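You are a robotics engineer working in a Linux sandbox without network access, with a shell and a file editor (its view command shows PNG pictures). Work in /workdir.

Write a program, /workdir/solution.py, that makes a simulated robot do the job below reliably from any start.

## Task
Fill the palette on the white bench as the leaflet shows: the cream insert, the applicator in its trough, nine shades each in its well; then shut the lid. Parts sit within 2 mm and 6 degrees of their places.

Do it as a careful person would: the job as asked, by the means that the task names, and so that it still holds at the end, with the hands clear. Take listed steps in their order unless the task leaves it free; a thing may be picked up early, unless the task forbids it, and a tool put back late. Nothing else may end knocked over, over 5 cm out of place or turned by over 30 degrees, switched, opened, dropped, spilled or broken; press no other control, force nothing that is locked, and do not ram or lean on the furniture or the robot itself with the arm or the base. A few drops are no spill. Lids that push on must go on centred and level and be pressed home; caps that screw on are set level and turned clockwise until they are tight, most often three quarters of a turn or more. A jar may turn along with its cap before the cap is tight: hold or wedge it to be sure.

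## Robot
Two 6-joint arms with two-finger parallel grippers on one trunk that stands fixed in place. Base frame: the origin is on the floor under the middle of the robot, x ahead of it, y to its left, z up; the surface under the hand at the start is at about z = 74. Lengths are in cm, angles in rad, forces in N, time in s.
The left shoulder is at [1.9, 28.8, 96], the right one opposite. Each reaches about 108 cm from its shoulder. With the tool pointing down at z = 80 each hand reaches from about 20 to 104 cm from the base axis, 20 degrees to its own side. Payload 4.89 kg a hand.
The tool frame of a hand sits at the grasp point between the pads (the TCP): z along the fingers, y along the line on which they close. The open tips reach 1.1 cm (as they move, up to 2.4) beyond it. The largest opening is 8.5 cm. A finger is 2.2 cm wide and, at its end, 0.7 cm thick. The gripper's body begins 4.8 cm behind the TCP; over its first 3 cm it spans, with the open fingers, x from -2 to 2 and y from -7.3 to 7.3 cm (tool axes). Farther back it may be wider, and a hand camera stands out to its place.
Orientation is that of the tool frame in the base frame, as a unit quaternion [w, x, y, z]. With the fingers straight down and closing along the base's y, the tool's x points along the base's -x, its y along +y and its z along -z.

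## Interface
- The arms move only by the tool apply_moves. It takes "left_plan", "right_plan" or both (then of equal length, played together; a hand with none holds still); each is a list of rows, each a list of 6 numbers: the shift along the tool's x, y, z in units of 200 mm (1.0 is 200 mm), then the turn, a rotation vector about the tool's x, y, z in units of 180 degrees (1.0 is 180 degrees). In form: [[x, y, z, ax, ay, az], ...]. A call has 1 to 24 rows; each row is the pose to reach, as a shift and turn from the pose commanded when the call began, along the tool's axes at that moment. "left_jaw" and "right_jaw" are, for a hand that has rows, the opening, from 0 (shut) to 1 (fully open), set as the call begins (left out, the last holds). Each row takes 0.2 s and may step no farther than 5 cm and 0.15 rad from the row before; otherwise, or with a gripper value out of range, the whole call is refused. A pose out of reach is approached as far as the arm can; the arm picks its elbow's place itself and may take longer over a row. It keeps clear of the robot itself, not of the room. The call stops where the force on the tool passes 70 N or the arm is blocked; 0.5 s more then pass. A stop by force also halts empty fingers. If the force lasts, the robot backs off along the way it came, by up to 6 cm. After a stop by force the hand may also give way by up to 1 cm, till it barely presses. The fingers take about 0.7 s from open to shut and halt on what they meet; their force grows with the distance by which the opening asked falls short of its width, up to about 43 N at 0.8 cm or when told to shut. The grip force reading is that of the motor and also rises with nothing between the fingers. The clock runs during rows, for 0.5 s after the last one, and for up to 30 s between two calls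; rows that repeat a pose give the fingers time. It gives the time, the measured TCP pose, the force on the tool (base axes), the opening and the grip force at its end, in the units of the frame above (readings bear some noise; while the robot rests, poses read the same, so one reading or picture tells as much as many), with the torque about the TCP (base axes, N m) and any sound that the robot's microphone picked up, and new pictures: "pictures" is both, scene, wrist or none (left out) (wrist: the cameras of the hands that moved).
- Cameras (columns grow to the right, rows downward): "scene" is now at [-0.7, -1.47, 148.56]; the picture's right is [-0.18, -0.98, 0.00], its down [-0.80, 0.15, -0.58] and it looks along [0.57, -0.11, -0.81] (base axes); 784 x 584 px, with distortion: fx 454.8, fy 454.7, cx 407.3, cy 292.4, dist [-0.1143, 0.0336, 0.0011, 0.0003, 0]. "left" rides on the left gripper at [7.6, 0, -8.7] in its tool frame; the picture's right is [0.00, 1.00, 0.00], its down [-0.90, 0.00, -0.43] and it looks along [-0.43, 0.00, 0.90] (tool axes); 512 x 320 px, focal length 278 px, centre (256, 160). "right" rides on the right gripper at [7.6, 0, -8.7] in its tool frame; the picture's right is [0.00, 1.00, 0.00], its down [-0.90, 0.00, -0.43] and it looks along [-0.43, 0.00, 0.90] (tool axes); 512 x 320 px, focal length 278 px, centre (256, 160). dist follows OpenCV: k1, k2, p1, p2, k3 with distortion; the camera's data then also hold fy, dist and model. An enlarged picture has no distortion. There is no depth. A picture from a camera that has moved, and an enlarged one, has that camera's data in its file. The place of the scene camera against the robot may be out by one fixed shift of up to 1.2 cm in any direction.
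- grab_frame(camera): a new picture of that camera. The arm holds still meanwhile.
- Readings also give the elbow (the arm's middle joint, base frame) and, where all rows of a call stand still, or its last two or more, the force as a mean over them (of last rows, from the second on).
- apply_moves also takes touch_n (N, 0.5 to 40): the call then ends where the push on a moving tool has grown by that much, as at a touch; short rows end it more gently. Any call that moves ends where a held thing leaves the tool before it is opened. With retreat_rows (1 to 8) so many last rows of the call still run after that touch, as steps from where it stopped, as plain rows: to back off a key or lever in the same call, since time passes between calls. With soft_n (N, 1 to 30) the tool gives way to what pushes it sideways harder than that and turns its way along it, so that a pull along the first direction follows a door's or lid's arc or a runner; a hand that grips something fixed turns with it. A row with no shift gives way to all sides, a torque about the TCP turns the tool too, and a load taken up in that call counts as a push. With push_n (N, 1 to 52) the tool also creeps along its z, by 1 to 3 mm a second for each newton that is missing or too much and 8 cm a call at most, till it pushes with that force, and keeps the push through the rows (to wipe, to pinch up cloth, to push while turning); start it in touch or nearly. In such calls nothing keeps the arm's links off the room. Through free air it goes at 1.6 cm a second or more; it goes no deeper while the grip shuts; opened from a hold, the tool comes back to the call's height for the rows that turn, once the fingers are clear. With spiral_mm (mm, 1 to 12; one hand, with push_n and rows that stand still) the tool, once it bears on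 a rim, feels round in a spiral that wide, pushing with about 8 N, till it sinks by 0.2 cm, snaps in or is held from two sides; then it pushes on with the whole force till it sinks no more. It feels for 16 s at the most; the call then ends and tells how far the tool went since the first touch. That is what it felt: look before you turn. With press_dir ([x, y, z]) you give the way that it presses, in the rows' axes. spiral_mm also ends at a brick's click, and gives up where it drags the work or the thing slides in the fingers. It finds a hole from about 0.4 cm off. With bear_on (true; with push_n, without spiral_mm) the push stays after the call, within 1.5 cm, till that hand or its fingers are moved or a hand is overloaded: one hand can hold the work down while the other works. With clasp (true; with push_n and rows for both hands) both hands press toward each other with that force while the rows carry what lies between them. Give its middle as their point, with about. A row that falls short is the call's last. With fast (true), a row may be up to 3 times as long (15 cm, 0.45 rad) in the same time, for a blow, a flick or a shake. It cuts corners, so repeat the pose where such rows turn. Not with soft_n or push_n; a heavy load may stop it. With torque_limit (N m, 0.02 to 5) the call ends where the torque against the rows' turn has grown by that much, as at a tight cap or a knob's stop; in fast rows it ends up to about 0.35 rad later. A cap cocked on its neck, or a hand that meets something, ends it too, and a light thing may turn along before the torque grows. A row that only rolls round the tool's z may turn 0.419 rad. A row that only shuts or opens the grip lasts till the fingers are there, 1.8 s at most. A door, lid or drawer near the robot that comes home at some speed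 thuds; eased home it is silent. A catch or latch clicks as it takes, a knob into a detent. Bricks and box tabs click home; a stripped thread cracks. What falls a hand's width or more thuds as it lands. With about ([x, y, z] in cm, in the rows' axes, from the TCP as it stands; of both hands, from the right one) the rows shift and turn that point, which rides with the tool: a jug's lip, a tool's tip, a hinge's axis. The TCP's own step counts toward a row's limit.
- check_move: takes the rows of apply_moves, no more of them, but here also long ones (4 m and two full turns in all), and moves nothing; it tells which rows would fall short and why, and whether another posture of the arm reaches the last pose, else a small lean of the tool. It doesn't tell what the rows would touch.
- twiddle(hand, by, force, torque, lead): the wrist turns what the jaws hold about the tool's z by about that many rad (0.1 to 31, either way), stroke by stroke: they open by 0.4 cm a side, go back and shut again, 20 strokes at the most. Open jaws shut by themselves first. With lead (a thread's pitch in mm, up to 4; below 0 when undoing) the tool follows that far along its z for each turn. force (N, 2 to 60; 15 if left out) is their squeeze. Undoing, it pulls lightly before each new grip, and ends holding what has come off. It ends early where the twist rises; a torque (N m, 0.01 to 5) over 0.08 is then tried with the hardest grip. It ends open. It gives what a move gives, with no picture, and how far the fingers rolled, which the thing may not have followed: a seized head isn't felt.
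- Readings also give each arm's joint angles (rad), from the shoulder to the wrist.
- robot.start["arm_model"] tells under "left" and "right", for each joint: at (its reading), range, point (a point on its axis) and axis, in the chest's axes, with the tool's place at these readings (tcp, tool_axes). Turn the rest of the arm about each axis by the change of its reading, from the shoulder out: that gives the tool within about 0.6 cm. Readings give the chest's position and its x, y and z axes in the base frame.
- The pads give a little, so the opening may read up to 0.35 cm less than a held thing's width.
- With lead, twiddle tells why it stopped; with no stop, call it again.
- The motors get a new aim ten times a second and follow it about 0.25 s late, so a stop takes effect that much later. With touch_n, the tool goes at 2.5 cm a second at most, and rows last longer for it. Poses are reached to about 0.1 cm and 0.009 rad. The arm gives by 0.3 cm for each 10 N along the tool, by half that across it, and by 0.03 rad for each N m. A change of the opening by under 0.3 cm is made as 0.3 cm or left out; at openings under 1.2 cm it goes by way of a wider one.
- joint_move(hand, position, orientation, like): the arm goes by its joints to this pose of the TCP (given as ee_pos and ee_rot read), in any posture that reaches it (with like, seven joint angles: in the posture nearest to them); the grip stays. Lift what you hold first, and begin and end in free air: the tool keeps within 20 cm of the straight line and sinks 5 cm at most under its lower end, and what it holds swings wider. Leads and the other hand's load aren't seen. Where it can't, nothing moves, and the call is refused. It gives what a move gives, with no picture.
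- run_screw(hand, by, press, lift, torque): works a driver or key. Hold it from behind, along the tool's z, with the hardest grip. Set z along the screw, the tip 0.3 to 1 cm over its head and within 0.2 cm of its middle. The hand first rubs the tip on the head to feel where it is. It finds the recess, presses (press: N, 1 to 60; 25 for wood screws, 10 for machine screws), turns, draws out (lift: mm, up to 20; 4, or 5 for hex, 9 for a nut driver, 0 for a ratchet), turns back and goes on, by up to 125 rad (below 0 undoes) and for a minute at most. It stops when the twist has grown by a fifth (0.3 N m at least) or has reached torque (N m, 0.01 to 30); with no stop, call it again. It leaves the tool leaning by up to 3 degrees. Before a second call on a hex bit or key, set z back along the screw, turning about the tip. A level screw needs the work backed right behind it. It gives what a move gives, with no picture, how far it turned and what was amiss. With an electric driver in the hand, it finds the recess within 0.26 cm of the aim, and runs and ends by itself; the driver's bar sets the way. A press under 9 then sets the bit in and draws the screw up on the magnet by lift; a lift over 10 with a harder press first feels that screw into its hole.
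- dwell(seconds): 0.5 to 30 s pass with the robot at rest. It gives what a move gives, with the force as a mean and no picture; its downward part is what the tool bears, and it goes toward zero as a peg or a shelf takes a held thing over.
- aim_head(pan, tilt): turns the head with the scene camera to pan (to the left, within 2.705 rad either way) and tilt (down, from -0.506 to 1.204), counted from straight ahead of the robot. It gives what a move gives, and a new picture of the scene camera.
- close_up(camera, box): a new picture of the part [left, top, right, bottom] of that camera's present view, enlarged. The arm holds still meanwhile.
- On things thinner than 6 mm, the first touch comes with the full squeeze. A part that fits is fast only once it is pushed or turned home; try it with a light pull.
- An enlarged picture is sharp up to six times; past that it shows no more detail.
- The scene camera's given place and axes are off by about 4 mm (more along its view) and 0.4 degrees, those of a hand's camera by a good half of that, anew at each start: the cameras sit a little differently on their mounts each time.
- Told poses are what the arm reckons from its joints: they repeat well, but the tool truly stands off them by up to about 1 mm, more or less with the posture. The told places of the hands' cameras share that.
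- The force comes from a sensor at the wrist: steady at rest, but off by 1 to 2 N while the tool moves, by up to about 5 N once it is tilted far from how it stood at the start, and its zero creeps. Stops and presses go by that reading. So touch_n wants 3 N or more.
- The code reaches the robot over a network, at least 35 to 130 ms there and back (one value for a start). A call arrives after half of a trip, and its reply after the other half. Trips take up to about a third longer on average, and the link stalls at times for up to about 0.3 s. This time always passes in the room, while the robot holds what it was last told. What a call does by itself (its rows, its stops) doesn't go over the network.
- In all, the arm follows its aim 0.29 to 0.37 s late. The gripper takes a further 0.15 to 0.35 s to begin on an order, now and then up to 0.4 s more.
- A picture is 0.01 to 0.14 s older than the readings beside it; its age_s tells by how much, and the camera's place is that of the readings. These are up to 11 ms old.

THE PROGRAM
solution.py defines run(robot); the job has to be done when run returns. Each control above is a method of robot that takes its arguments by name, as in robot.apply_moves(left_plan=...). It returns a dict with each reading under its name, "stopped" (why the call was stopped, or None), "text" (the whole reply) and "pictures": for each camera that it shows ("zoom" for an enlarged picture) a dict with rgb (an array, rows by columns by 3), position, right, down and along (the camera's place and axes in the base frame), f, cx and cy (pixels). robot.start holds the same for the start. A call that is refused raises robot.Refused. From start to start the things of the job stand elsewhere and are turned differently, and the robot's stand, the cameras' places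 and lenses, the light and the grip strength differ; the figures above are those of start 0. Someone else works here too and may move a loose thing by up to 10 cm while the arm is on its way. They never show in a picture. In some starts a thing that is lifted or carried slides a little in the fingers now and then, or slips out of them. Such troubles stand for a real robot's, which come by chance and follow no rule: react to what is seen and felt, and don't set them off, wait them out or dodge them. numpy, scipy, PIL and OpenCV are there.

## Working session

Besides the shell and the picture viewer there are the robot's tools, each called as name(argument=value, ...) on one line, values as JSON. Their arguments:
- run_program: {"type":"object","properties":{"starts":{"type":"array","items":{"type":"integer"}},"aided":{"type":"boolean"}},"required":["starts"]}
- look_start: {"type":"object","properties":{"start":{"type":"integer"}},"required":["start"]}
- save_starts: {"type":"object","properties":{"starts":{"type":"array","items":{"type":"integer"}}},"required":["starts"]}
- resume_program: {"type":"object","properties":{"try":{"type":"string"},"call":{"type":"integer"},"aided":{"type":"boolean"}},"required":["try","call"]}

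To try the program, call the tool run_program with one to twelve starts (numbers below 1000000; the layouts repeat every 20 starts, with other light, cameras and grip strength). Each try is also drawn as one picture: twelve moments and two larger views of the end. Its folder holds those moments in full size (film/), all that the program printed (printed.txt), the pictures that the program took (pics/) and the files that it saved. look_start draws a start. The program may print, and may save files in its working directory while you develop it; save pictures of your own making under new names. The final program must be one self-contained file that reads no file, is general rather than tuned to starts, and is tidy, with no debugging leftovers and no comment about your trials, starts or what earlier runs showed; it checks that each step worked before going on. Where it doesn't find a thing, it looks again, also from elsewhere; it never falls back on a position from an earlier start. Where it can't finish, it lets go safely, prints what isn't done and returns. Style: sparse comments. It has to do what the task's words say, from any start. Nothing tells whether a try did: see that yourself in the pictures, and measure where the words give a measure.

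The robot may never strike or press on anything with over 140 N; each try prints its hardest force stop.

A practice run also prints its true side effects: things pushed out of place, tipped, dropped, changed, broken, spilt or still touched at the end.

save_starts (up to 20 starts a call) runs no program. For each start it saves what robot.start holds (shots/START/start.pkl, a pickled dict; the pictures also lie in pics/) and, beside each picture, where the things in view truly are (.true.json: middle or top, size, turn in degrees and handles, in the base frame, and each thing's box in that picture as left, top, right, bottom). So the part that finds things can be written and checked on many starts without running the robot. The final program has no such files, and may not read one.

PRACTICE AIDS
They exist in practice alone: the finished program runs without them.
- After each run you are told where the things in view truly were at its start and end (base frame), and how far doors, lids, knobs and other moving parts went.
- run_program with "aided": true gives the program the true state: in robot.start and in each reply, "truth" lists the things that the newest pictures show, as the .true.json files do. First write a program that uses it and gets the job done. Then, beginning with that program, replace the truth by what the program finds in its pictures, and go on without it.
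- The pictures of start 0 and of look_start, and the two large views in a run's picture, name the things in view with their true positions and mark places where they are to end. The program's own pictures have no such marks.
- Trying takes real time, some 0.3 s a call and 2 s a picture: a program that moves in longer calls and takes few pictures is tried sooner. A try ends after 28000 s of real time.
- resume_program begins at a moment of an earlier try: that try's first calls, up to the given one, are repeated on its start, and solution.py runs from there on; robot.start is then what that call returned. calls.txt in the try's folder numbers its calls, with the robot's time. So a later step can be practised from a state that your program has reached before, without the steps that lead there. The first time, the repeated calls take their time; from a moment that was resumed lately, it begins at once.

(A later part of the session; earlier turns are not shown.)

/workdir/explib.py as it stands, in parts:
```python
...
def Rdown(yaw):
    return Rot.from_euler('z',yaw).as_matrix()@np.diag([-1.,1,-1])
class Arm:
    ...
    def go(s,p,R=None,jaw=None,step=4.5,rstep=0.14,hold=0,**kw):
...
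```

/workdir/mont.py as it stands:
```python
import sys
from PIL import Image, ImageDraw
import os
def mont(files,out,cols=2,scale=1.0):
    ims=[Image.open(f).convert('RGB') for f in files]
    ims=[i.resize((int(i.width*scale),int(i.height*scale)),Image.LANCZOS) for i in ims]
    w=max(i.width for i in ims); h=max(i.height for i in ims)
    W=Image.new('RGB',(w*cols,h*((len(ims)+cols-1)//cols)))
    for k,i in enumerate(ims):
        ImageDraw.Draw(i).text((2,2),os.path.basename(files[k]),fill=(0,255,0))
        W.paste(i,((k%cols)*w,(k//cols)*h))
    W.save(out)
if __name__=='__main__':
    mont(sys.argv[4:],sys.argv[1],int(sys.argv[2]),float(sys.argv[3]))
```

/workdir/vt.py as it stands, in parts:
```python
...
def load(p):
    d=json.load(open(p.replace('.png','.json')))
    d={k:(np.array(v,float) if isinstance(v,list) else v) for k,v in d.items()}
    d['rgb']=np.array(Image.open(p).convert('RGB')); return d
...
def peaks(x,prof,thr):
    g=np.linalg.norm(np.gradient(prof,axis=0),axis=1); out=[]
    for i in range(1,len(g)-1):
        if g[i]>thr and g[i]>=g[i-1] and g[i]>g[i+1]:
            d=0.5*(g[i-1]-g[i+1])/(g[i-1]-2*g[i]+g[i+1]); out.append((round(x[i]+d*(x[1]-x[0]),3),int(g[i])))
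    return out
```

View /workdir/pics/a.png

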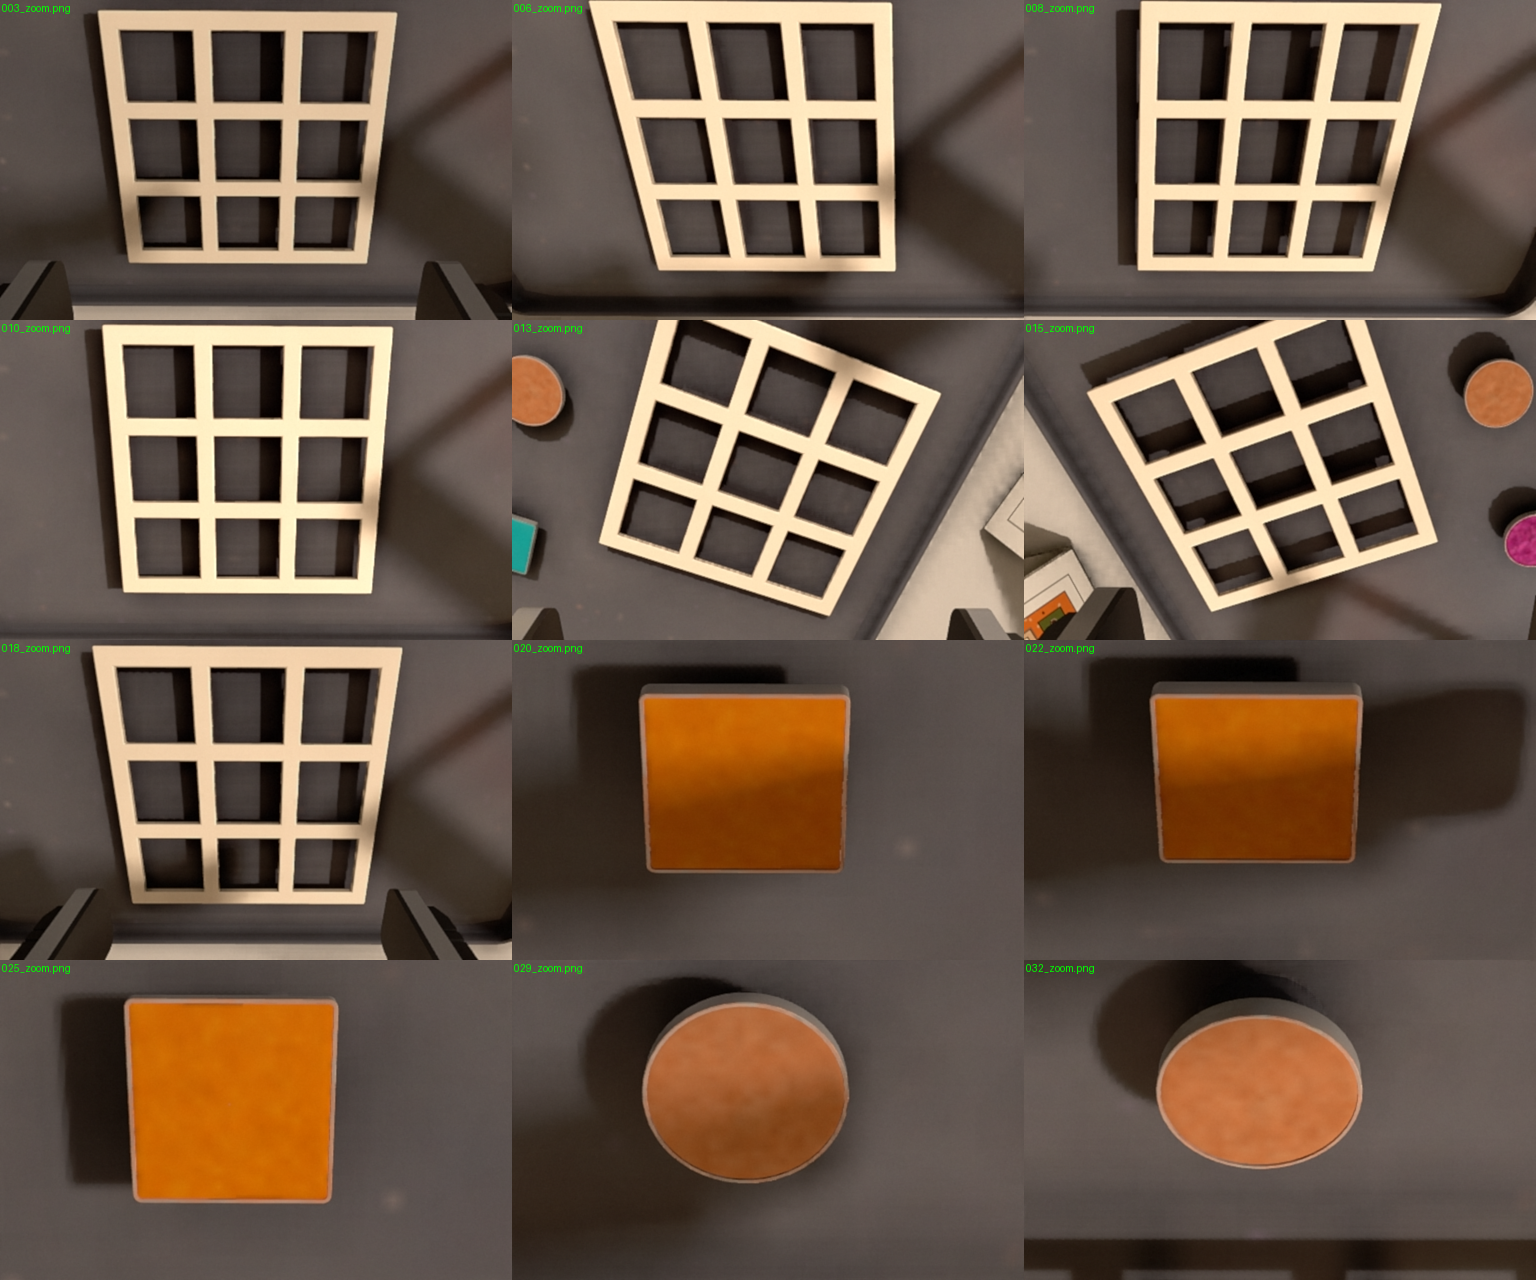

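```bash
cd /workdir; cat > ba.py <<'EOF'
import pickle, numpy as np, cv2
from scipy.optimize import least_squares
from scipy.spatial.transform import Rotation as Rot
log=pickle.load(open('runs/004_start0/log.pkl','rb'))
def cam(p,fix):
    A=np.column_stack([p['right'],p['down'],p['along']]); u,_,vt=np.linalg.svd(A); A=u@vt
    return A@Rot.from_rotvec(fix[3:]).as_matrix(), p['position']+A@fix[:3]
HALF=0.5
def proj(p,fix,P):
    A,o=cam(p,fix); Q=(P-o)@A
    return Q[...,:2]/Q[...,2:]*p['f']+np.array([p['cx'],p['cy']])-HALF
def onplane(p,fix,uv,z):
    A,o=cam(p,fix); d=np.concatenate([(uv+HALF-np.array([p['cx'],p['cy']]))/p['f'],np.ones(uv.shape[:-1]+(1,))],-1)@A.T
    return o+d*((z-o[2])/d[...,2:])
def R2(a): return np.array([[np.cos(a),-np.sin(a),0],[np.sin(a),np.cos(a),0],[0,0,1]])
def find(p,fix,ch,P,N,reach):
    s=np.linspace(-reach,reach,41); T=np.cross(N,[0,0,1.])
    prof=0
    for t in (-.06,0,.06):
        uv=proj(p,fix,P[:,None]+s[None,:,None]*N[:,None]+t*T[:,None]).astype(np.float32)
        prof=prof+cv2.remap(ch,uv[...,0],uv[...,1],cv2.INTER_CUBIC,borderValue=np.nan)/3
    from scipy.ndimage import gaussian_filter1d
    g=-gaussian_filter1d(np.nan_to_num(prof,nan=0),0.015/(s[1]-s[0])+.5,axis=1,order=1,mode='nearest'); ok=~np.isnan(prof).any(1)
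    k=np.clip(g.argmax(1),1,39); i=np.arange(len(k)); a,b,c=g[i,k-1],g[i,k],g[i,k+1]
    d=s[k]+(s[1]-s[0])*np.clip(.5*(a-c)/np.minimum(a-2*b+c,-1e-6),-1,1)
    ok&=(b>0.3*np.median(b))
    return proj(p,fix,P+d[:,None]*N),ok
def rectpts(cx,cy,hx,hy,sgn,step=.35,m=.3):
    out=[]
    for ax,s in ((0,1),(0,-1),(1,1),(1,-1)):
        h=(hx,hy)[1-ax]
        for t in np.linspace(-h+m,h-m,max(2,int(2*h/step))):
            p=[0,0,0]; p[ax]=s*(hx,hy)[ax]; p[1-ax]=t; n=[0,0,0]; n[ax]=s*sgn
            out.append([p[0]+cx,p[1]+cy,0]+n)
    return np.array(out,float)
if __name__=='__main__':
    def insert(d,ref=(10.9,2.7,3.4)):
        parts=[rectpts(0,0,ref[0]/2,ref[0]/2,1)]; parts[0][:,:2]*=d[0]/ref[0]
        for i in(-1,0,1):
            for j in(-1,0,1):
                w=rectpts(0,0,ref[1]/2,ref[1]/2,-1); w[:,:2]*=d[1]/ref[1]; w[:,:2]+=[i*d[2],j*d[2]]; parts.append(w)
        return np.vstack(parts)
    V=[l['pic'] for l in log if l['tag']=='insert']
    x=np.r_[np.zeros(6),59.9,-35.1,75.6,-np.pi/2,10.9,2.7,3.4]
    x[:3]=[-.33,-.2,-.2]
    for it,reach in enumerate((.5,.3,.15,.1,.1)):
        M=insert(x[10:]); R=R2(x[9]); obs=[]
        for p in V:
            ch=p['rgb'].astype(np.float32).mean(2); obs.append(find(p,x[:6],ch,M[:,:3]@R.T+x[6:9],M[:,3:]@R.T,reach))
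        def res(x,sep=False):
            M=insert(x[10:]); R=R2(x[9]); out=[]
            for p,(uv,ok) in zip(V,obs):
                out.append((((onplane(p,x[:6],uv,x[8])-x[6:9])@R-M[:,:3])*M[:,3:]).sum(1)[ok])
            return out if sep else np.r_[np.concatenate(out),(x[8]-75.6)*10]
        x=least_squares(res,x,loss='cauchy',f_scale=.02 if it>1 else .1,x_scale=[1,1,1,.02,.02,.02,1,1,1,.1,1,1,1]).x
        print(x.round(4),[float(np.median(abs(r)).round(4)) for r in res(x,True)])
    np.save('fix0.npy',x[:6])
    M=insert(x[10:])
    for p,(uv,ok) in zip(V,obs):
        def r1(y):
            R=R2(y[3]); return ((((onplane(p,x[:6],uv,y[2])-y[:3])@R-M[:,:3])*M[:,3:]).sum(1)-y[4])[ok]
        y=least_squares(r1,np.r_[x[6:10],0],loss='cauchy',f_scale=.02); print((y.x-np.r_[x[6:10],0]).round(4),np.median(abs(y.fun)).round(4))
EOF
python3 ba.py
```

```text
[-7.17000e-02  1.00530e+00  1.39530e+00  5.06000e-02 -9.30000e-03
  5.10000e-03  6.01125e+01 -3.50600e+01  7.55999e+01 -1.57960e+00
  1.02140e+01  2.46550e+00  3.18150e+00] [0.2341, 0.2783, 0.2934, 0.1352, 0.0868, 0.0535, 0.0788]
[-9.29000e-02  1.16170e+00  2.02260e+00  6.26000e-02 -8.90000e-03
  6.00000e-04  6.00616e+01 -3.50926e+01  7.56000e+01 -1.57400e+00
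  9.88870e+00  2.38090e+00  3.03840e+00] [0.1496, 0.0358, 0.0957, 0.1072, 0.0531, 0.0421, 0.0909]
[-1.52800e-01  1.23530e+00  2.03080e+00  6.63000e-02 -6.20000e-03
 -9.00000e-04  6.00588e+01 -3.50956e+01  7.56000e+01 -1.57150e+00
  9.80030e+00  2.39900e+00  3.03760e+00] [0.0829, 0.0295, 0.049, 0.069, 0.0446, 0.0292, 0.0654]
[-2.26400e-01  1.25680e+00  2.05850e+00  6.74000e-02 -3.40000e-03
  3.00000e-04  6.00661e+01 -3.50976e+01  7.56000e+01 -1.57110e+00
  9.76490e+00  2.39160e+00  3.03090e+00] [0.0479, 0.0292, 0.0411, 0.0397, 0.0366, 0.0282, 0.0493]
[-2.52800e-01  1.26070e+00  2.06710e+00  6.73000e-02 -2.80000e-03
  5.00000e-04  6.00752e+01 -3.51011e+01  7.56000e+01 -1.57100e+00
  9.73950e+00  2.39100e+00  3.02530e+00] [0.0425, 0.0277, 0.0402, 0.0385, 0.0371, 0.0306, 0.0515]
[ 0.0085  0.0433 -0.0084 -0.0004  0.0053] 0.0296
[-0.022  -0.0071  0.056   0.0002 -0.0142] 0.0272
[ 0.0424  0.0366 -0.1158 -0.0045 -0.0002] 0.0341
[-0.0202 -0.0081  0.1423 -0.0016  0.0162] 0.0311
[ 0.0041 -0.0197 -0.1686  0.0031  0.    ] 0.0206
[-0.0312 -0.0181  0.083  -0.     -0.0088] 0.0212
[ 0.078  -0.0416 -0.0652 -0.0004  0.0093] 0.0215
```

```bash
cd /workdir; sed -i 's/x\[:3\]=\[-.33,-.2,-.2\]/x[:3]=[.33,.4,-.1]/; s/enumerate((.5,.3,.15,.1,.1))/enumerate((.5,.3,.2,.15,.1,.1))/' ba.py; python3 ba.py; sed -i 's/^HALF=0.5/HALF=0.0/' ba.py; python3 ba.py | tail -8;  sed -i 's/^HALF=0.0/HALF=0.5/' ba.py
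```

```text
[ 2.74100e-01  2.30700e-01 -2.48600e-01 -6.80000e-03  2.80000e-03
 -7.00000e-04  5.99101e+01 -3.51429e+01  7.56000e+01 -1.57410e+00
  1.09093e+01  2.70080e+00  3.39290e+00] [0.0287, 0.0164, 0.0125, 0.0085, 0.0069, 0.0149, 0.01]
[ 2.73700e-01  2.27600e-01 -2.50000e-01 -6.90000e-03  2.90000e-03
 -7.00000e-04  5.99103e+01 -3.51429e+01  7.56001e+01 -1.57410e+00
  1.09084e+01  2.70090e+00  3.39240e+00] [0.0281, 0.0166, 0.0126, 0.0088, 0.007, 0.0146, 0.0095]
[ 2.72000e-01  2.18400e-01 -2.35300e-01 -6.90000e-03  2.80000e-03
 -3.00000e-04  5.99144e+01 -3.51471e+01  7.56000e+01 -1.57430e+00
  1.08922e+01  2.71710e+00  3.39780e+00] [0.0207, 0.0131, 0.01, 0.0076, 0.0113, 0.0155, 0.0081]
[ 2.72000e-01  2.16500e-01 -2.32900e-01 -6.90000e-03  2.90000e-03
 -4.00000e-04  5.99150e+01 -3.51472e+01  7.56000e+01 -1.57440e+00
  1.08896e+01  2.71940e+00  3.39860e+00] [0.02, 0.0134, 0.0096, 0.0078, 0.0125, 0.0153, 0.0078]
[ 2.70900e-01  2.14400e-01 -2.28400e-01 -7.00000e-03  2.90000e-03
 -3.00000e-04  5.99166e+01 -3.51477e+01  7.56000e+01 -1.57440e+00
  1.08869e+01  2.72310e+00  3.40000e+00] [0.0179, 0.0126, 0.0094, 0.0073, 0.0124, 0.0136, 0.0068]
[ 2.70700e-01  2.14100e-01 -2.26800e-01 -7.00000e-03  2.90000e-03
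 -2.00000e-04  5.99167e+01 -3.51479e+01  7.56000e+01 -1.57440e+00
  1.08860e+01  2.72330e+00  3.40000e+00] [0.0179, 0.0123, 0.009, 0.0073, 0.0127, 0.013, 0.0069]
[ 0.0023 -0.0245  0.023   0.0003 -0.0011] 0.0068
[-0.0018 -0.0068  0.0087 -0.0001  0.0036] 0.0077
[ 0.002  -0.0012  0.0064  0.     -0.0063] 0.0076
[ 0.007   0.0038 -0.0104  0.0003  0.0043] 0.0072
[-0.0081 -0.0014 -0.0465  0.0003  0.008 ] 0.0067
[-0.0236 -0.0138  0.0301  0.     -0.005 ] 0.0056
[ 0.0014  0.0093  0.0009 -0.0005 -0.0013] 0.0064
  1.08847e+01  2.72260e+00  3.39940e+00] [0.0179, 0.0123, 0.0088, 0.0078, 0.0121, 0.0133, 0.0072]
[ 0.0026 -0.0242  0.0223  0.0004 -0.001 ] 0.0071
[-0.0026 -0.0069  0.0097 -0.0001  0.004 ] 0.0079
[ 0.0005 -0.0014  0.0084 -0.0001 -0.0062] 0.0077
[ 0.0069  0.0039 -0.0087  0.0004  0.0043] 0.0071
[-0.0079 -0.0011 -0.0445  0.0002  0.0079] 0.0065
[-0.0237 -0.0142  0.0313  0.     -0.005 ] 0.0066
[ 0.0018  0.0092 -0.0004 -0.0005 -0.0011] 0.0067
```

```bash
cd /workdir; cat > ba2.py <<'EOF'
from ba import *
from vt import peaks
fix=np.array([.2707,.2141,-.2268,-.007,.0029,-.0002])
def rect(p,cen,yaw,hw,hh,ppc):
    a=(np.arange(int(2*hw*ppc))+.5)/ppc-hw; b=(np.arange(int(2*hh*ppc))+.5)/ppc-hh
    R=R2(yaw); P=np.array(cen)+a[None,:,None]*R[:,0]+b[:,None,None]*R[:,1]
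    m=proj(p,fix,P).astype(np.float32); return cv2.remap(p['rgb'],m[...,0],m[...,1],cv2.INTER_CUBIC).astype(float),a,b,(cam(p,fix)[1]-cen)@R
f=lambda L:[(float(p),q) for p,q in L]
for l in log:
    p=l['pic']
    if l['tag']=='palette':
        im,a,b,c=rect(p,[48,-8.3,75.2],np.radians(-126.8),7,8,50); ch=(im[...,0:1]-im[...,2:3])
        print('cam',c.round(1)); print(' u',f(peaks(a,ch[300:500].mean(0),7))); print(' ut',f(peaks(a,ch[100:125].mean(0),7))); print(' v',f(peaks(b,ch[:,250:450].mean(1),7)))
    if l['tag'] in('marigold','peach'):
        im,a,b,c=rect(p,[44.42,-41.92,75.65] if l['tag']=='marigold' else [50.5,-35.1,75.65],np.radians(-90.2),1.8,1.8,100)
        print(l['tag'],c.round(1)); print(' u',f(peaks(a,im[170:190].mean(0),5))); print(' v',f(peaks(b,im[:,170:190].mean(1),5)))
EOF
python3 ba2.py; P=runs/004_start0/pics; python3 -c "
from PIL import Image
W=Image.new('RGB',(1500,500))
W.paste(Image.open('$P/038_zoom.png').crop((90,0,215,125)).resize((500,500),Image.BICUBIC),(0,0))
W.paste(Image.open('$P/038_zoom.png').crop((300,195,425,320)).resize((500,500),Image.BICUBIC),(500,0))
W.paste(Image.open('$P/045_zoom.png').crop((320,0,445,125)).resize((500,500),Image.BICUBIC),(1000,0))
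W.save('pics/a.png')"
```

```text
marigold [-0.3 -7.3 13.3]
 u [(-1.307, 23), (-1.263, 24), (1.215, 30), (1.275, 55)]
 v [(-1.587, 9), (-1.35, 36), (-1.211, 34), (-1.149, 23), (1.305, 14), (1.335, 37), (1.384, 30)]
marigold [-0.3 -7.3 10.3]
 u [(-1.307, 40), (-1.254, 24), (1.226, 25), (1.281, 45)]
 v [(-1.755, 8), (-1.724, 10), (-1.386, 32), (-1.211, 31), (-1.144, 22), (1.307, 12), (1.341, 27), (1.388, 25)]
marigold [-0.3 -3.3 13.3]
 u [(-1.315, 61), (-1.261, 26), (1.216, 30), (1.28, 65), (1.31, 5)]
 v [(-1.675, 67), (-1.304, 5), (-1.274, 20), (-1.226, 48), (-1.174, 33), (1.315, 31), (1.363, 43)]
peach [-0.2 -7.4 13.3]
 u [(-1.292, 36), (-1.232, 12), (1.258, 25), (1.318, 58)]
 v [(-1.483, 8), (-1.435, 7), (-1.407, 34), (-1.276, 33), (-1.218, 26), (1.251, 16), (1.283, 34), (1.329, 39)]
peach [ -0.2 -11.4  11.3]
 u [(-1.257, 61), (-1.207, 23), (1.289, 26), (1.345, 68)]
 v [(-1.541, 25), (-1.269, 32), (-1.206, 18), (1.247, 25), (1.289, 34), (1.337, 40)]
cam [-0.3 -7.4 29.7]
 u [(-6.174, 21), (-5.46, 15), (-5.333, 10), (5.344, 18), (6.228, 18)]
 ut [(-6.158, 21), (-5.439, 18), (-5.321, 8), (5.319, 17), (6.252, 20)]
 v [(-6.552, 81), (-6.418, 29), (-4.969, 15), (-4.313, 30), (6.368, 16)]
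cam [-0.3 -7.4 19.7]
 u [(-6.18, 19), (-5.474, 17), (-5.299, 8), (5.312, 17), (6.222, 18)]
 ut [(-6.161, 20), (-5.448, 20), (5.252, 18), (6.243, 20)]
 v [(-6.647, 87), (-6.431, 32), (-5.031, 17), (-4.85, 7), (-4.342, 27), (6.237, 9), (6.287, 10)]
cam [-6.9 -8.6 20.8]
 u [(-6.209, 18), (-5.456, 21), (5.175, 16), (6.186, 16)]
 ut [(-6.204, 18), (-5.447, 24), (5.017, 16), (6.212, 19)]
 v [(-6.734, 84), (-6.433, 31), (-5.071, 15), (-4.859, 8), (-4.34, 27), (6.218, 11), (6.269, 11)]
cam [ 6.3 -6.2 20.7]
 u [(-6.165, 19), (-5.453, 16), (-5.16, 8), (5.447, 18), (6.242, 19)]
 ut [(-6.145, 20), (-5.431, 17), (5.506, 21), (6.267, 20)]
 v [(-6.451, 50), (-6.392, 17), (-4.963, 15), (-4.319, 27), (6.292, 15)]
cam [ 7.5 -0.2 20.7]
 u [(-6.153, 15), (-6.112, 13), (-5.466, 13), (-5.416, 15), (-5.106, 7), (5.495, 22), (6.238, 17), (6.642, 12)]
 ut [(-6.183, 9), (-6.127, 13), (-6.075, 12), (-5.44, 11), (-5.392, 12), (5.532, 21), (6.271, 16), (6.628, 15)]
 v [(-7.169, 18), (-6.461, 14), (-4.896, 18), (-4.369, 13), (-4.234, 9), (6.381, 16)]
cam [-7.5  0.4 20.8]
 u [(-6.682, 15), (-6.209, 18), (-5.439, 25), (5.155, 13), (5.203, 11), (6.154, 12), (6.205, 13)]
 ut [(-6.694, 16), (-6.14, 17), (-5.418, 26), (5.01, 10), (6.19, 12), (6.242, 12)]
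 v [(-7.146, 18), (-6.436, 14), (-6.168, 7), (-4.871, 18), (-4.35, 12), (-4.182, 11), (6.415, 17)]
```

View /workdir/pics/a.png

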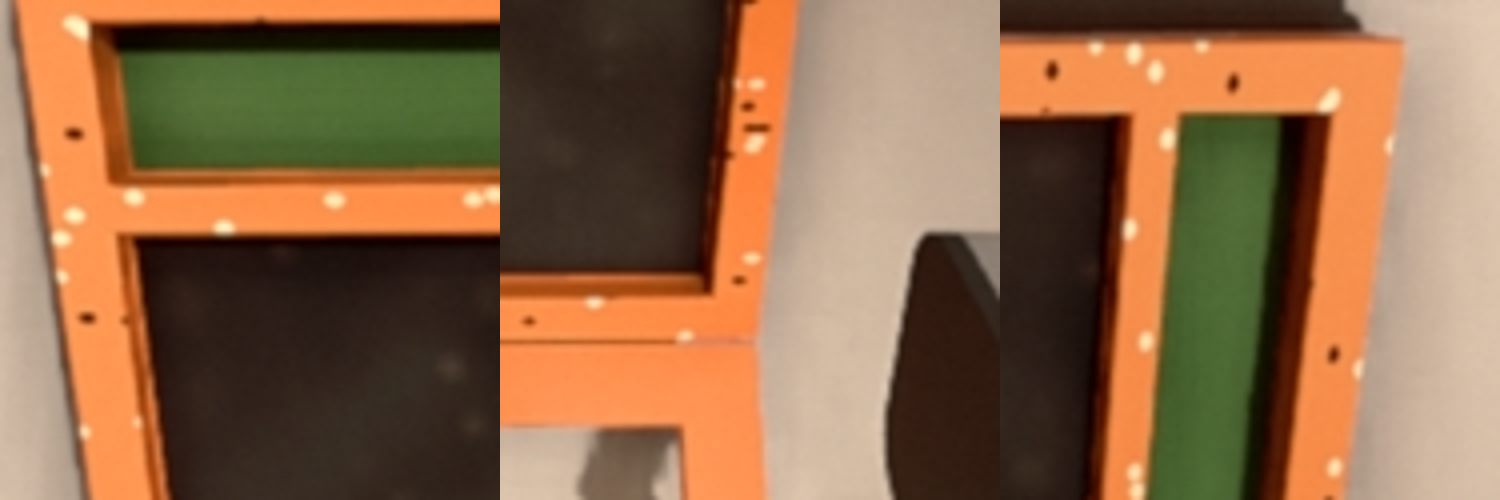

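```bash
cd /workdir; cat >> explib.py <<'EOF'
def boxat(A,P,half):
    cam=A.p+A.R@np.array([7.6,0,-8.7]); ax=A.R@np.array([[0,1,0],[-.9026,0,-.4305],[-.4305,0,.9026]]).T
    q=ax.T@(np.array(P)-cam); u=256+278.3*q[0]/q[2]; v=160+278.3*q[1]/q[2]; h=half*278.3/q[2]
    b=[u-h*1.6,v-h,u+h*1.6,v+h]
    return [int(max(0,b[0])),int(max(0,b[1])),int(min(512,b[2])),int(min(320,b[3]))]
log=[]
def snap(A,P,half,tag):
    r=A.r.close_up(camera=A.n,box=boxat(A,P,half)); p=r['pictures']['zoom']
    log.append(dict(tag=tag,pic=p,pos=A.last[A.n+'_ee_pos'],rot=A.last[A.n+'_ee_rot']))
    pickle.dump(log,open('log.pkl','wb'))
def say(A,tag):
    r=A.last;n=A.n; print(tag,r[n+'_ee_pos'],r[n+'_contact_force'],'w',r[n+'_gripper_width'],r[n+'_grip_force'],(r['stopped'] or '')[:70],[l for l in r['text'].split('\n') if 'sound' in l or 'heard' in l])
EOF
cat explib.py > solution.py; cat >> solution.py <<'EOF'
def run(robot):
    L=Arm(robot,'left'); R=Arm(robot,'right')
    L.go([50,35,105])
    a=np.radians(-36.8); Rp=Rdown(a); c=np.array([48.0,-8.3,75.2]); V=np.array([np.cos(a),np.sin(a),0]); U=np.array([np.sin(a),-np.cos(a),0]); Z=np.array([0,0,1.])
    R.go(c+Z*20,Rp)
    R.go(c+Z*3.5+V*1,Rp,hold=2); snap(R,c+U*5.5-V*4.8,1.6,'pal'); snap(R,c-U*5.5-V*5.6,1.6,'pal')
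    R.go(c+Z*3.5-V*6,Rp,hold=2); snap(R,c+U*5.0-V*5.2,1.8,'pal')
    R.go(c+Z*3.5+V*4,Rp,hold=2); snap(R,c+U*5.5-V*6,1.8,'pal');snap(R,c+U*5.5+V*6.5,2,'pal')
    R.go(c+Z*20,Rp)
    D=Rdown(np.radians(-0.2))
    R.go([59.9,-35.15,92],D)
    R.go([59.9,-35.15,79],D,jaw=0.6,hold=2); snap(R,[59.9,-32,75.6],2,'ins')
    R.go([59.9,-35.15,77.6],D,jaw=0.58,hold=2); say(R,'down')
    R.go(R.p,jaw=0.4,hold=2,pictures='wrist'); say(R,'grip')
    R.go([59.9,-35.15,82],hold=2,pictures='wrist'); say(R,'lift')
    R.go([59.9,-35.15,92])
    pc=c+V*1.1
    R.go(pc+Z*17,Rp)
    R.go(pc+Z*8,Rp,hold=2,pictures='wrist'); snap(R,pc+Z*2,8,'hover')
    R.go(pc+Z*2.9,Rp,hold=2,pictures='wrist'); snap(R,pc,8,'hover')
    r=R.go(pc+Z*1.6,step=.08,touch_n=4,pictures='wrist'); say(R,'touch')
EOF
```

```text
(no output)
```

run_program(starts=[0])

```text
start 0: the program ran to its end; ended at 32 s after 24 calls; force stops 0; side effects: pp case is still touched; picture: runs/005_start0/film.png
truly, at the start (base frame, cm): papaya palette middle [48.0, -8.3, 74.6], turned -127.0 degrees; nine well insert middle [59.9, -35.1, 75.4], turned -90.0 degrees; square ivory matte pan middle [42.1, 27.3, 75.5], turned -85.0 degrees; round peach metallic pan middle [50.5, -35.1, 75.5], turned -90.0 degrees; square lemon shimmer pan middle [44.5, -28.3, 75.5], turned -90.0 degrees; square pink metallic pan middle [49.2, 14.3, 75.5], turned -85.0 degrees; round coral red matte pan middle [42.7, 20.6, 75.5], turned -85.0 degrees; square marigold satin pan middle [44.4, -41.9, 75.5], turned -90.0 degrees; square lilac matte pan middle [48.1, 27.8, 75.5], turned -85.0 degrees; round berry glitter pan middle [50.5, -28.3, 75.5], turned -90.0 degrees; round cocoa satin pan middle [43.2, 13.8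, 75.5], turned -85.0 degrees; sponge applicator middle [58.3, 21.8, 75.6], turned -175.0 degrees; square lagoon matte pan middle [50.4, -41.9, 75.5], turned -90.0 degrees; square fern shimmer pan middle [48.6, 21.0, 75.5], turned -85.0 degrees; left eyeshadow tray middle [52.2, 21.3, 74.8], turned -85.0 degrees; right eyeshadow tray middle [54.1, -35.1, 74.6], turned -90.0 degrees
truly, at the end (base frame, cm): papaya palette middle [48.0, -8.3, 74.6], turned -127.0 degrees; nine well insert middle [59.8, -34.8, 75.4], turned -90.0 degrees; square ivory matte pan middle [42.1, 27.3, 75.5], turned -85.0 degrees; round peach metallic pan middle [50.4, -35.1, 75.5], turned -90.0 degrees; square lemon shimmer pan middle [44.5, -28.3, 75.5], turned -90.0 degrees; square pink metallic pan middle [49.2, 14.3, 75.5], turned -85.0 degrees; round coral red matte pan middle [42.7, 20.6, 75.5], turned -85.0 degrees; square marigold satin pan middle [44.4, -41.9, 75.5], turned -90.0 degrees; square lilac matte pan middle [48.1, 27.8, 75.5], turned -85.0 degrees; round berry glitter pan middle [50.5, -28.3, 75.5], turned -90.0 degrees; round cocoa satin pan middle [43.2, 13.8, 75.5], turned -85.0 degrees; sponge applicator middle [58.3, 21.8, 75.6], turned -175.0 degrees; papaya palette lid middle [58.4, -16.0, 79.7], turned to 140.0 degrees (shut 0.0, open 140.0); round cobalt metallic pan middle [44.4, -35.1, 75.5], turned -90.0 degrees; right eyeshadow tray middle [54.0, -35.1, 74.6], turned -90.0 degrees; square fern shimmer pan middle [48.6, 21.0, 75.5], turned -85.0 degrees
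truly, parts that move: papaya palette lid turns from 0 (shut) to 140 (open) degrees: 140 at the start, 140 to 140 on the way, 140 at the end
down [59.92, -35.16, 77.59] [0.4, 0.0, 0.2] w 4.85 0.0  []
grip [59.94, -35.29, 77.9] [0.4, -1.9, 6.9] w 3.2 5.8  []
lift [59.87, -35.16, 81.95] [-0.7, -0.3, -0.2] w 3.4 0.0 stopped in row 3 (right hand): the held thing left the tool; the comma []
touch [48.89, -8.95, 77.05] [-0.2, -0.3, 0.9] w 3.4 0.1 stopped in row 17 (right hand): the force on the tool changed by as mu []
```

```bash
cd /workdir; P=runs/005_start0/pics; python3 mont.py pics/a.png 3 1.0 $(ls $P/*.png | grep -v 000_ | head -9)
```

```text
(no output)
```

View /workdir/pics/a.png

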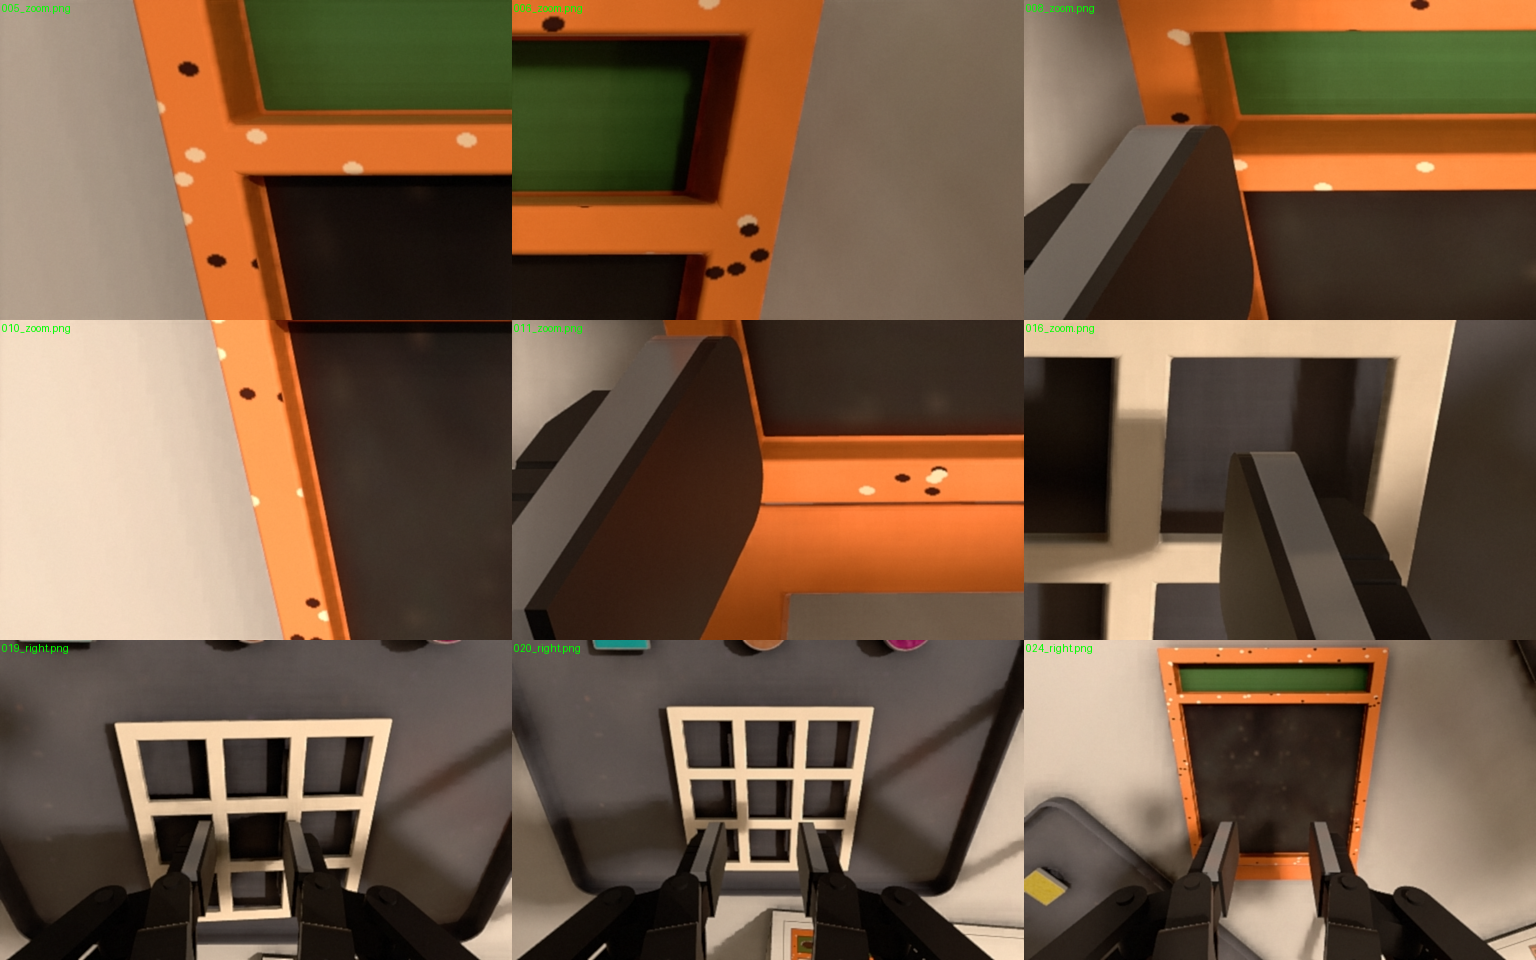

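```bash
cd /workdir; cat explib.py > solution.py; cat >> solution.py <<'EOF'
def tip(w): return np.interp(w,[0,.8,1.7,2.6,3.4,4.3,5.1,6.8,8.5],[2.39,2.42,2.43,2.39,2.31,2.19,2.07,1.66,1.08])
def trial(A,xy,top,width,depth,ask,R,tag,pre=0.7):
    z=top-depth+tip(width)
    A.go([*xy,z+3],R,jaw=(width+pre)/8.5,hold=3)
    A.go([*xy,z],R,hold=1); say(A,tag+' down')
    A.go(A.p,jaw=ask/8.5,hold=3); say(A,tag+' grip')
    r=A.go([*xy,z+2],hold=1); say(A,tag+' lift')
    snap(A,A.p-[0,0,2.4],3 if width<3 else 7,tag)
    A.go([*xy,z+.05],hold=1)
    A.go(A.p,jaw=(width+pre)/8.5,hold=2)
    A.go([*xy,z+3])
def run(robot):
    L=Arm(robot,'left'); R=Arm(robot,'right')
    L.go([50,35,105])
    D=Rdown(np.radians(-0.2))
    R.go([59.9,-35.15,92],D)
    trial(R,[59.9,-35.15],75.6,4.08,.3,3.9,D,'ins .3 3.9')
    trial(R,[59.9,-35.15],75.6,4.08,.4,3.6,D,'ins .4 3.6')
    trial(R,[44.42,-41.92],75.65,2.6,.25,2.45,D,'marigold .25 2.45')
    trial(R,[50.4,-41.92],75.65,2.6,.17,2.45,D,'lagoon .17 2.45')
    trial(R,[50.5,-35.1],75.65,2.6,.25,2.45,D,'peach .25 2.45')
    trial(R,[44.45,-35.1],75.65,2.6,.17,2.45,D,'cobalt .17 2.45')
    trial(R,[44.5,-28.3],75.65,2.6,.25,2.1,D,'lemon .25 2.1')
    trial(R,[50.5,-28.3],75.65,2.6,.33,2.1,D,'berry .33 2.1')
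    r=R.go([47.5,-38.5,78],jaw=0,hold=3); r=R.go([47.5,-38.5,76.2],step=.1,touch_n=3); say(R,'tray floor')
    R.go([47.5,-38.5,80]); R.go([44.42,-41.92,79]); r=R.go([44.42,-41.92,77.5],step=.1,touch_n=3); say(R,'pan top');R.go([44.42,-41.92,80])
    R.go([59.9,-35.1+1.7,80]);  r=R.go([59.9,-35.1+1.7,77.5],step=.1,touch_n=3); say(R,'insert top');R.go([59.9,-35.1+1.7,85])
EOF
```

```text
(no output)
```

run_program(starts=[0])

```text
start 0: the program ran to its end; ended at 105 s after 75 calls; force stops 0; side effects: none; picture: runs/006_start0/film.png
truly, at the start (base frame, cm): papaya palette middle [48.0, -8.3, 74.6], turned -127.0 degrees; nine well insert middle [59.9, -35.1, 75.4], turned -90.0 degrees; square ivory matte pan middle [42.1, 27.3, 75.5], turned -85.0 degrees; round peach metallic pan middle [50.5, -35.1, 75.5], turned -90.0 degrees; square lemon shimmer pan middle [44.5, -28.3, 75.5], turned -90.0 degrees; square pink metallic pan middle [49.2, 14.3, 75.5], turned -85.0 degrees; round coral red matte pan middle [42.7, 20.6, 75.5], turned -85.0 degrees; square marigold satin pan middle [44.4, -41.9, 75.5], turned -90.0 degrees; square lilac matte pan middle [48.1, 27.8, 75.5], turned -85.0 degrees; round berry glitter pan middle [50.5, -28.3, 75.5], turned -90.0 degrees; round cocoa satin pan middle [43.2, 13.8, 75.5], turned -85.0 degrees; sponge applicator middle [58.3, 21.8, 75.6], turned -175.0 degrees; square lagoon matte pan middle [50.4, -41.9, 75.5], turned -90.0 degrees; square fern shimmer pan middle [48.6, 21.0, 75.5], turned -85.0 degrees; left eyeshadow tray middle [52.2, 21.3, 74.8], turned -85.0 degrees; right eyeshadow tray middle [54.1, -35.1, 74.6], turned -90.0 degrees
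truly, at the end (base frame, cm): papaya palette middle [48.0, -8.3, 74.6], turned -127.0 degrees; nine well insert middle [59.8, -35.1, 75.4], turned -90.0 degrees; square ivory matte pan middle [42.1, 27.3, 75.5], turned -85.0 degrees; round peach metallic pan middle [50.5, -35.1, 75.5], turned -90.0 degrees; square lemon shimmer pan middle [44.5, -28.3, 75.5], turned -90.0 degrees; square pink metallic pan middle [49.2, 14.3, 75.5], turned -85.0 degrees; round coral red matte pan middle [42.7, 20.6, 75.5], turned -85.0 degrees; square marigold satin pan middle [44.4, -41.9, 75.5], turned -90.0 degrees; square lilac matte pan middle [48.1, 27.8, 75.5], turned -85.0 degrees; round berry glitter pan middle [50.5, -28.3, 75.5], turned -90.0 degrees; round cocoa satin pan middle [43.2, 13.8, 75.5], turned -85.0 degrees; sponge applicator middle [58.3, 21.8, 75.6], turned -175.0 degrees; right eyeshadow tray middle [54.1, -35.1, 74.6], turned -90.0 degrees; square lagoon matte pan middle [50.4, -41.9, 75.5], turned -90.0 degrees; papaya palette lid middle [58.4, -16.0, 79.7], turned to 140.0 degrees (shut 0.0, open 140.0); round cobalt metallic pan middle [44.5, -35.1, 75.5], turned -90.0 degrees
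truly, parts that move: papaya palette lid turns from 0 (shut) to 140 (open) degrees: 140 at the start, 140 to 140 on the way, 140 at the end
ins .3 3.9 down [59.87, -35.16, 77.5] [0.1, -0.1, 0.5] w 4.85 0.1  []
ins .3 3.9 grip [59.87, -35.16, 77.5] [0.1, 0.2, 0.5] w 4.03 21.0  []
ins .3 3.9 lift [59.85, -35.16, 79.51] [-0.1, -0.2, -0.4] w 4.03 20.7  []
ins .4 3.6 down [59.89, -35.15, 77.44] [0.0, 0.2, 0.4] w 4.75 0.0  []
ins .4 3.6 grip [59.89, -35.16, 77.43] [0.3, 0.0, 0.3] w 4.03 18.0  []
ins .4 3.6 lift [59.89, -35.16, 79.4] [0.0, -0.2, -0.8] w 4.03 17.1  []
marigold .25 2.45 down [44.37, -41.93, 77.77] [0.1, 0.0, 0.5] w 3.27 0.1  []
marigold .25 2.45 grip [44.4, -41.93, 77.97] [-0.2, -0.4, 0.1] w 2.48 0.0 stopped in row 4 (right hand): the held thing left the tool; the comma []
marigold .25 2.45 lift [44.41, -41.92, 79.79] [0.4, -0.3, -0.6] w 2.48 0.1  []
lagoon .17 2.45 down [50.38, -41.94, 77.88] [0.3, 0.0, 0.2] w 3.27 0.0  []
lagoon .17 2.45 grip [50.37, -41.93, 77.93] [-0.1, 0.0, 2.0] w 2.48 0.7  []
lagoon .17 2.45 lift [50.36, -41.95, 79.86] [0.1, 0.1, -0.4] w 2.48 0.0  []
peach .25 2.45 down [50.53, -35.12, 77.79] [-0.2, -0.4, 0.3] w 3.27 0.2  []
peach .25 2.45 grip [50.53, -35.12, 77.78] [-0.2, -0.2, 0.2] w 2.57 3.8  []
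peach .25 2.45 lift [50.49, -35.13, 79.79] [-0.1, 0.1, -0.3] w 2.57 3.2  []
cobalt .17 2.45 down [44.45, -35.12, 77.91] [-0.2, -0.2, 0.2] w 3.37 0.1  []
cobalt .17 2.45 grip [44.46, -35.13, 77.96] [-0.1, 0.2, 2.0] w 2.44 0.1  []
cobalt .17 2.45 lift [44.44, -35.13, 79.86] [-0.1, 0.3, -0.3] w 2.44 0.1  []
lemon .25 2.1 down [44.51, -28.3, 77.77] [-0.3, -0.1, 0.3] w 3.37 0.1  []
lemon .25 2.1 grip [44.51, -28.3, 77.77] [-0.2, -0.2, 0.4] w 2.57 20.4  []
lemon .25 2.1 lift [44.49, -28.3, 79.75] [0.3, -0.4, -0.5] w 2.57 20.1  []
berry .33 2.1 down [50.49, -28.3, 77.71] [0.3, 0.0, 0.3] w 3.27 0.0  []
berry .33 2.1 grip [50.49, -28.3, 77.7] [0.0, -0.2, 0.7] w 2.57 20.3  []
berry .33 2.1 lift [50.48, -28.33, 79.72] [0.0, 0.1, -0.2] w 2.57 20.9  []
tray floor [47.55, -38.48, 76.78] [0.3, -0.3, 0.8] w 0.0 34.8 stopped in row 14 (right hand): the force on the tool changed by as mu []
pan top [44.37, -41.94, 78.02] [0.2, 0.0, 0.5] w 0.0 32.7 stopped in row 12 (right hand): the force on the tool changed by as mu []
insert top [59.9, -33.5, 77.98] [-0.4, 0.3, 1.2] w 0.0 33.8 stopped in row 23 (right hand): the force on the tool changed by as mu []
```

```bash
cd /workdir; P=runs/006_start0/pics; python3 mont.py pics/a.png 3 1.0 $(ls $P/*zoom.png | sed -n '1p;3p;5p;6p;7p;8p')
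```

```text
(no output)
```

View /workdir/pics/a.png

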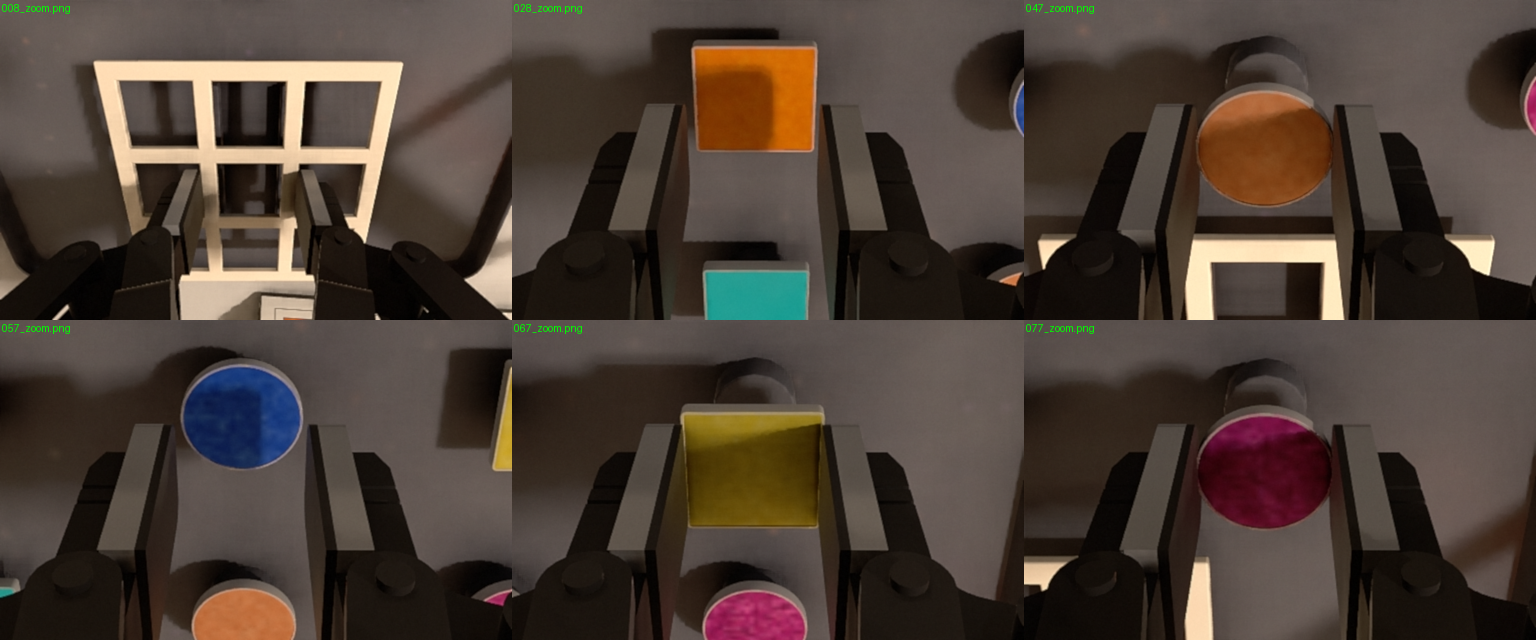

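```bash
cd /workdir; cat explib.py > solution.py; cat >> solution.py <<'EOF'
def lid(A):
    r=A.r.grab_frame(camera='scene')
    print('   ',[(o['name'],o['centre'],o.get('now'),o.get('yaw')) for o in r['truth'] if 'palette' in o['name']])
def run(robot):
    L=Arm(robot,'left'); R=Arm(robot,'right')
    L.go([50,45,105])
    T={o['name']:o for o in robot.start['truth']}
    piv=np.array(T['papaya palette lid']['pivot']); ax=np.array(T['papaya palette lid']['axis']); Z=np.array([0,0,1.]); V=np.cross(ax,Z); V/=np.linalg.norm(V)
    Rp=Rdown(np.arctan2(V[1],V[0])+np.pi/2)
    def at(deg,gap=0.,r=14.5):
        a=np.radians(deg); return piv-V*r*np.cos(a)+Z*r*np.sin(a)+V*(1.0+gap)+Z*(2.4-1.8)
    R.go(at(140,1.5)+Z*12,Rp,jaw=0)
    R.go(at(140,1.5),pictures='wrist'); say(R,'behind')
    for d in range(140,109,-5):
        R.go(at(d),step=1); say(R,d)
    lid(R); R.go(at(110,3)); robot.dwell(seconds=3); lid(R)
    for d in range(110,59,-10):
        R.go(at(d),step=1); say(R,d)
    lid(R); R.go(at(60,3)); robot.dwell(seconds=3); lid(R)
    def top(deg,r=12.5):
        a=np.radians(deg); return piv-V*r*np.cos(a)+Z*r*np.sin(a)+(V*np.sin(a)*.7+Z*np.cos(a)*0)+ (V*np.sin(a)+Z*np.cos(a))*.4+Z*2.4
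    for d in (60,50,40,30,20):
        R.go(top(d),step=1); say(R,d)
    lid(R); R.go(top(20)+Z*2); robot.dwell(seconds=3); lid(R)
    for d in (15,10,5):
        R.go(top(d),step=1); say(R,d)
    lid(R)
    R.go(top(0)-Z*.8,step=.1,touch_n=4); say(R,'touch'); lid(R)
    R.go(R.p-Z*.4,step=.1,hold=2); say(R,'press'); lid(R)
    R.go(R.p+Z*10,jaw=1,pictures='wrist'); lid(R)
EOF
```

```text
(no output)
```

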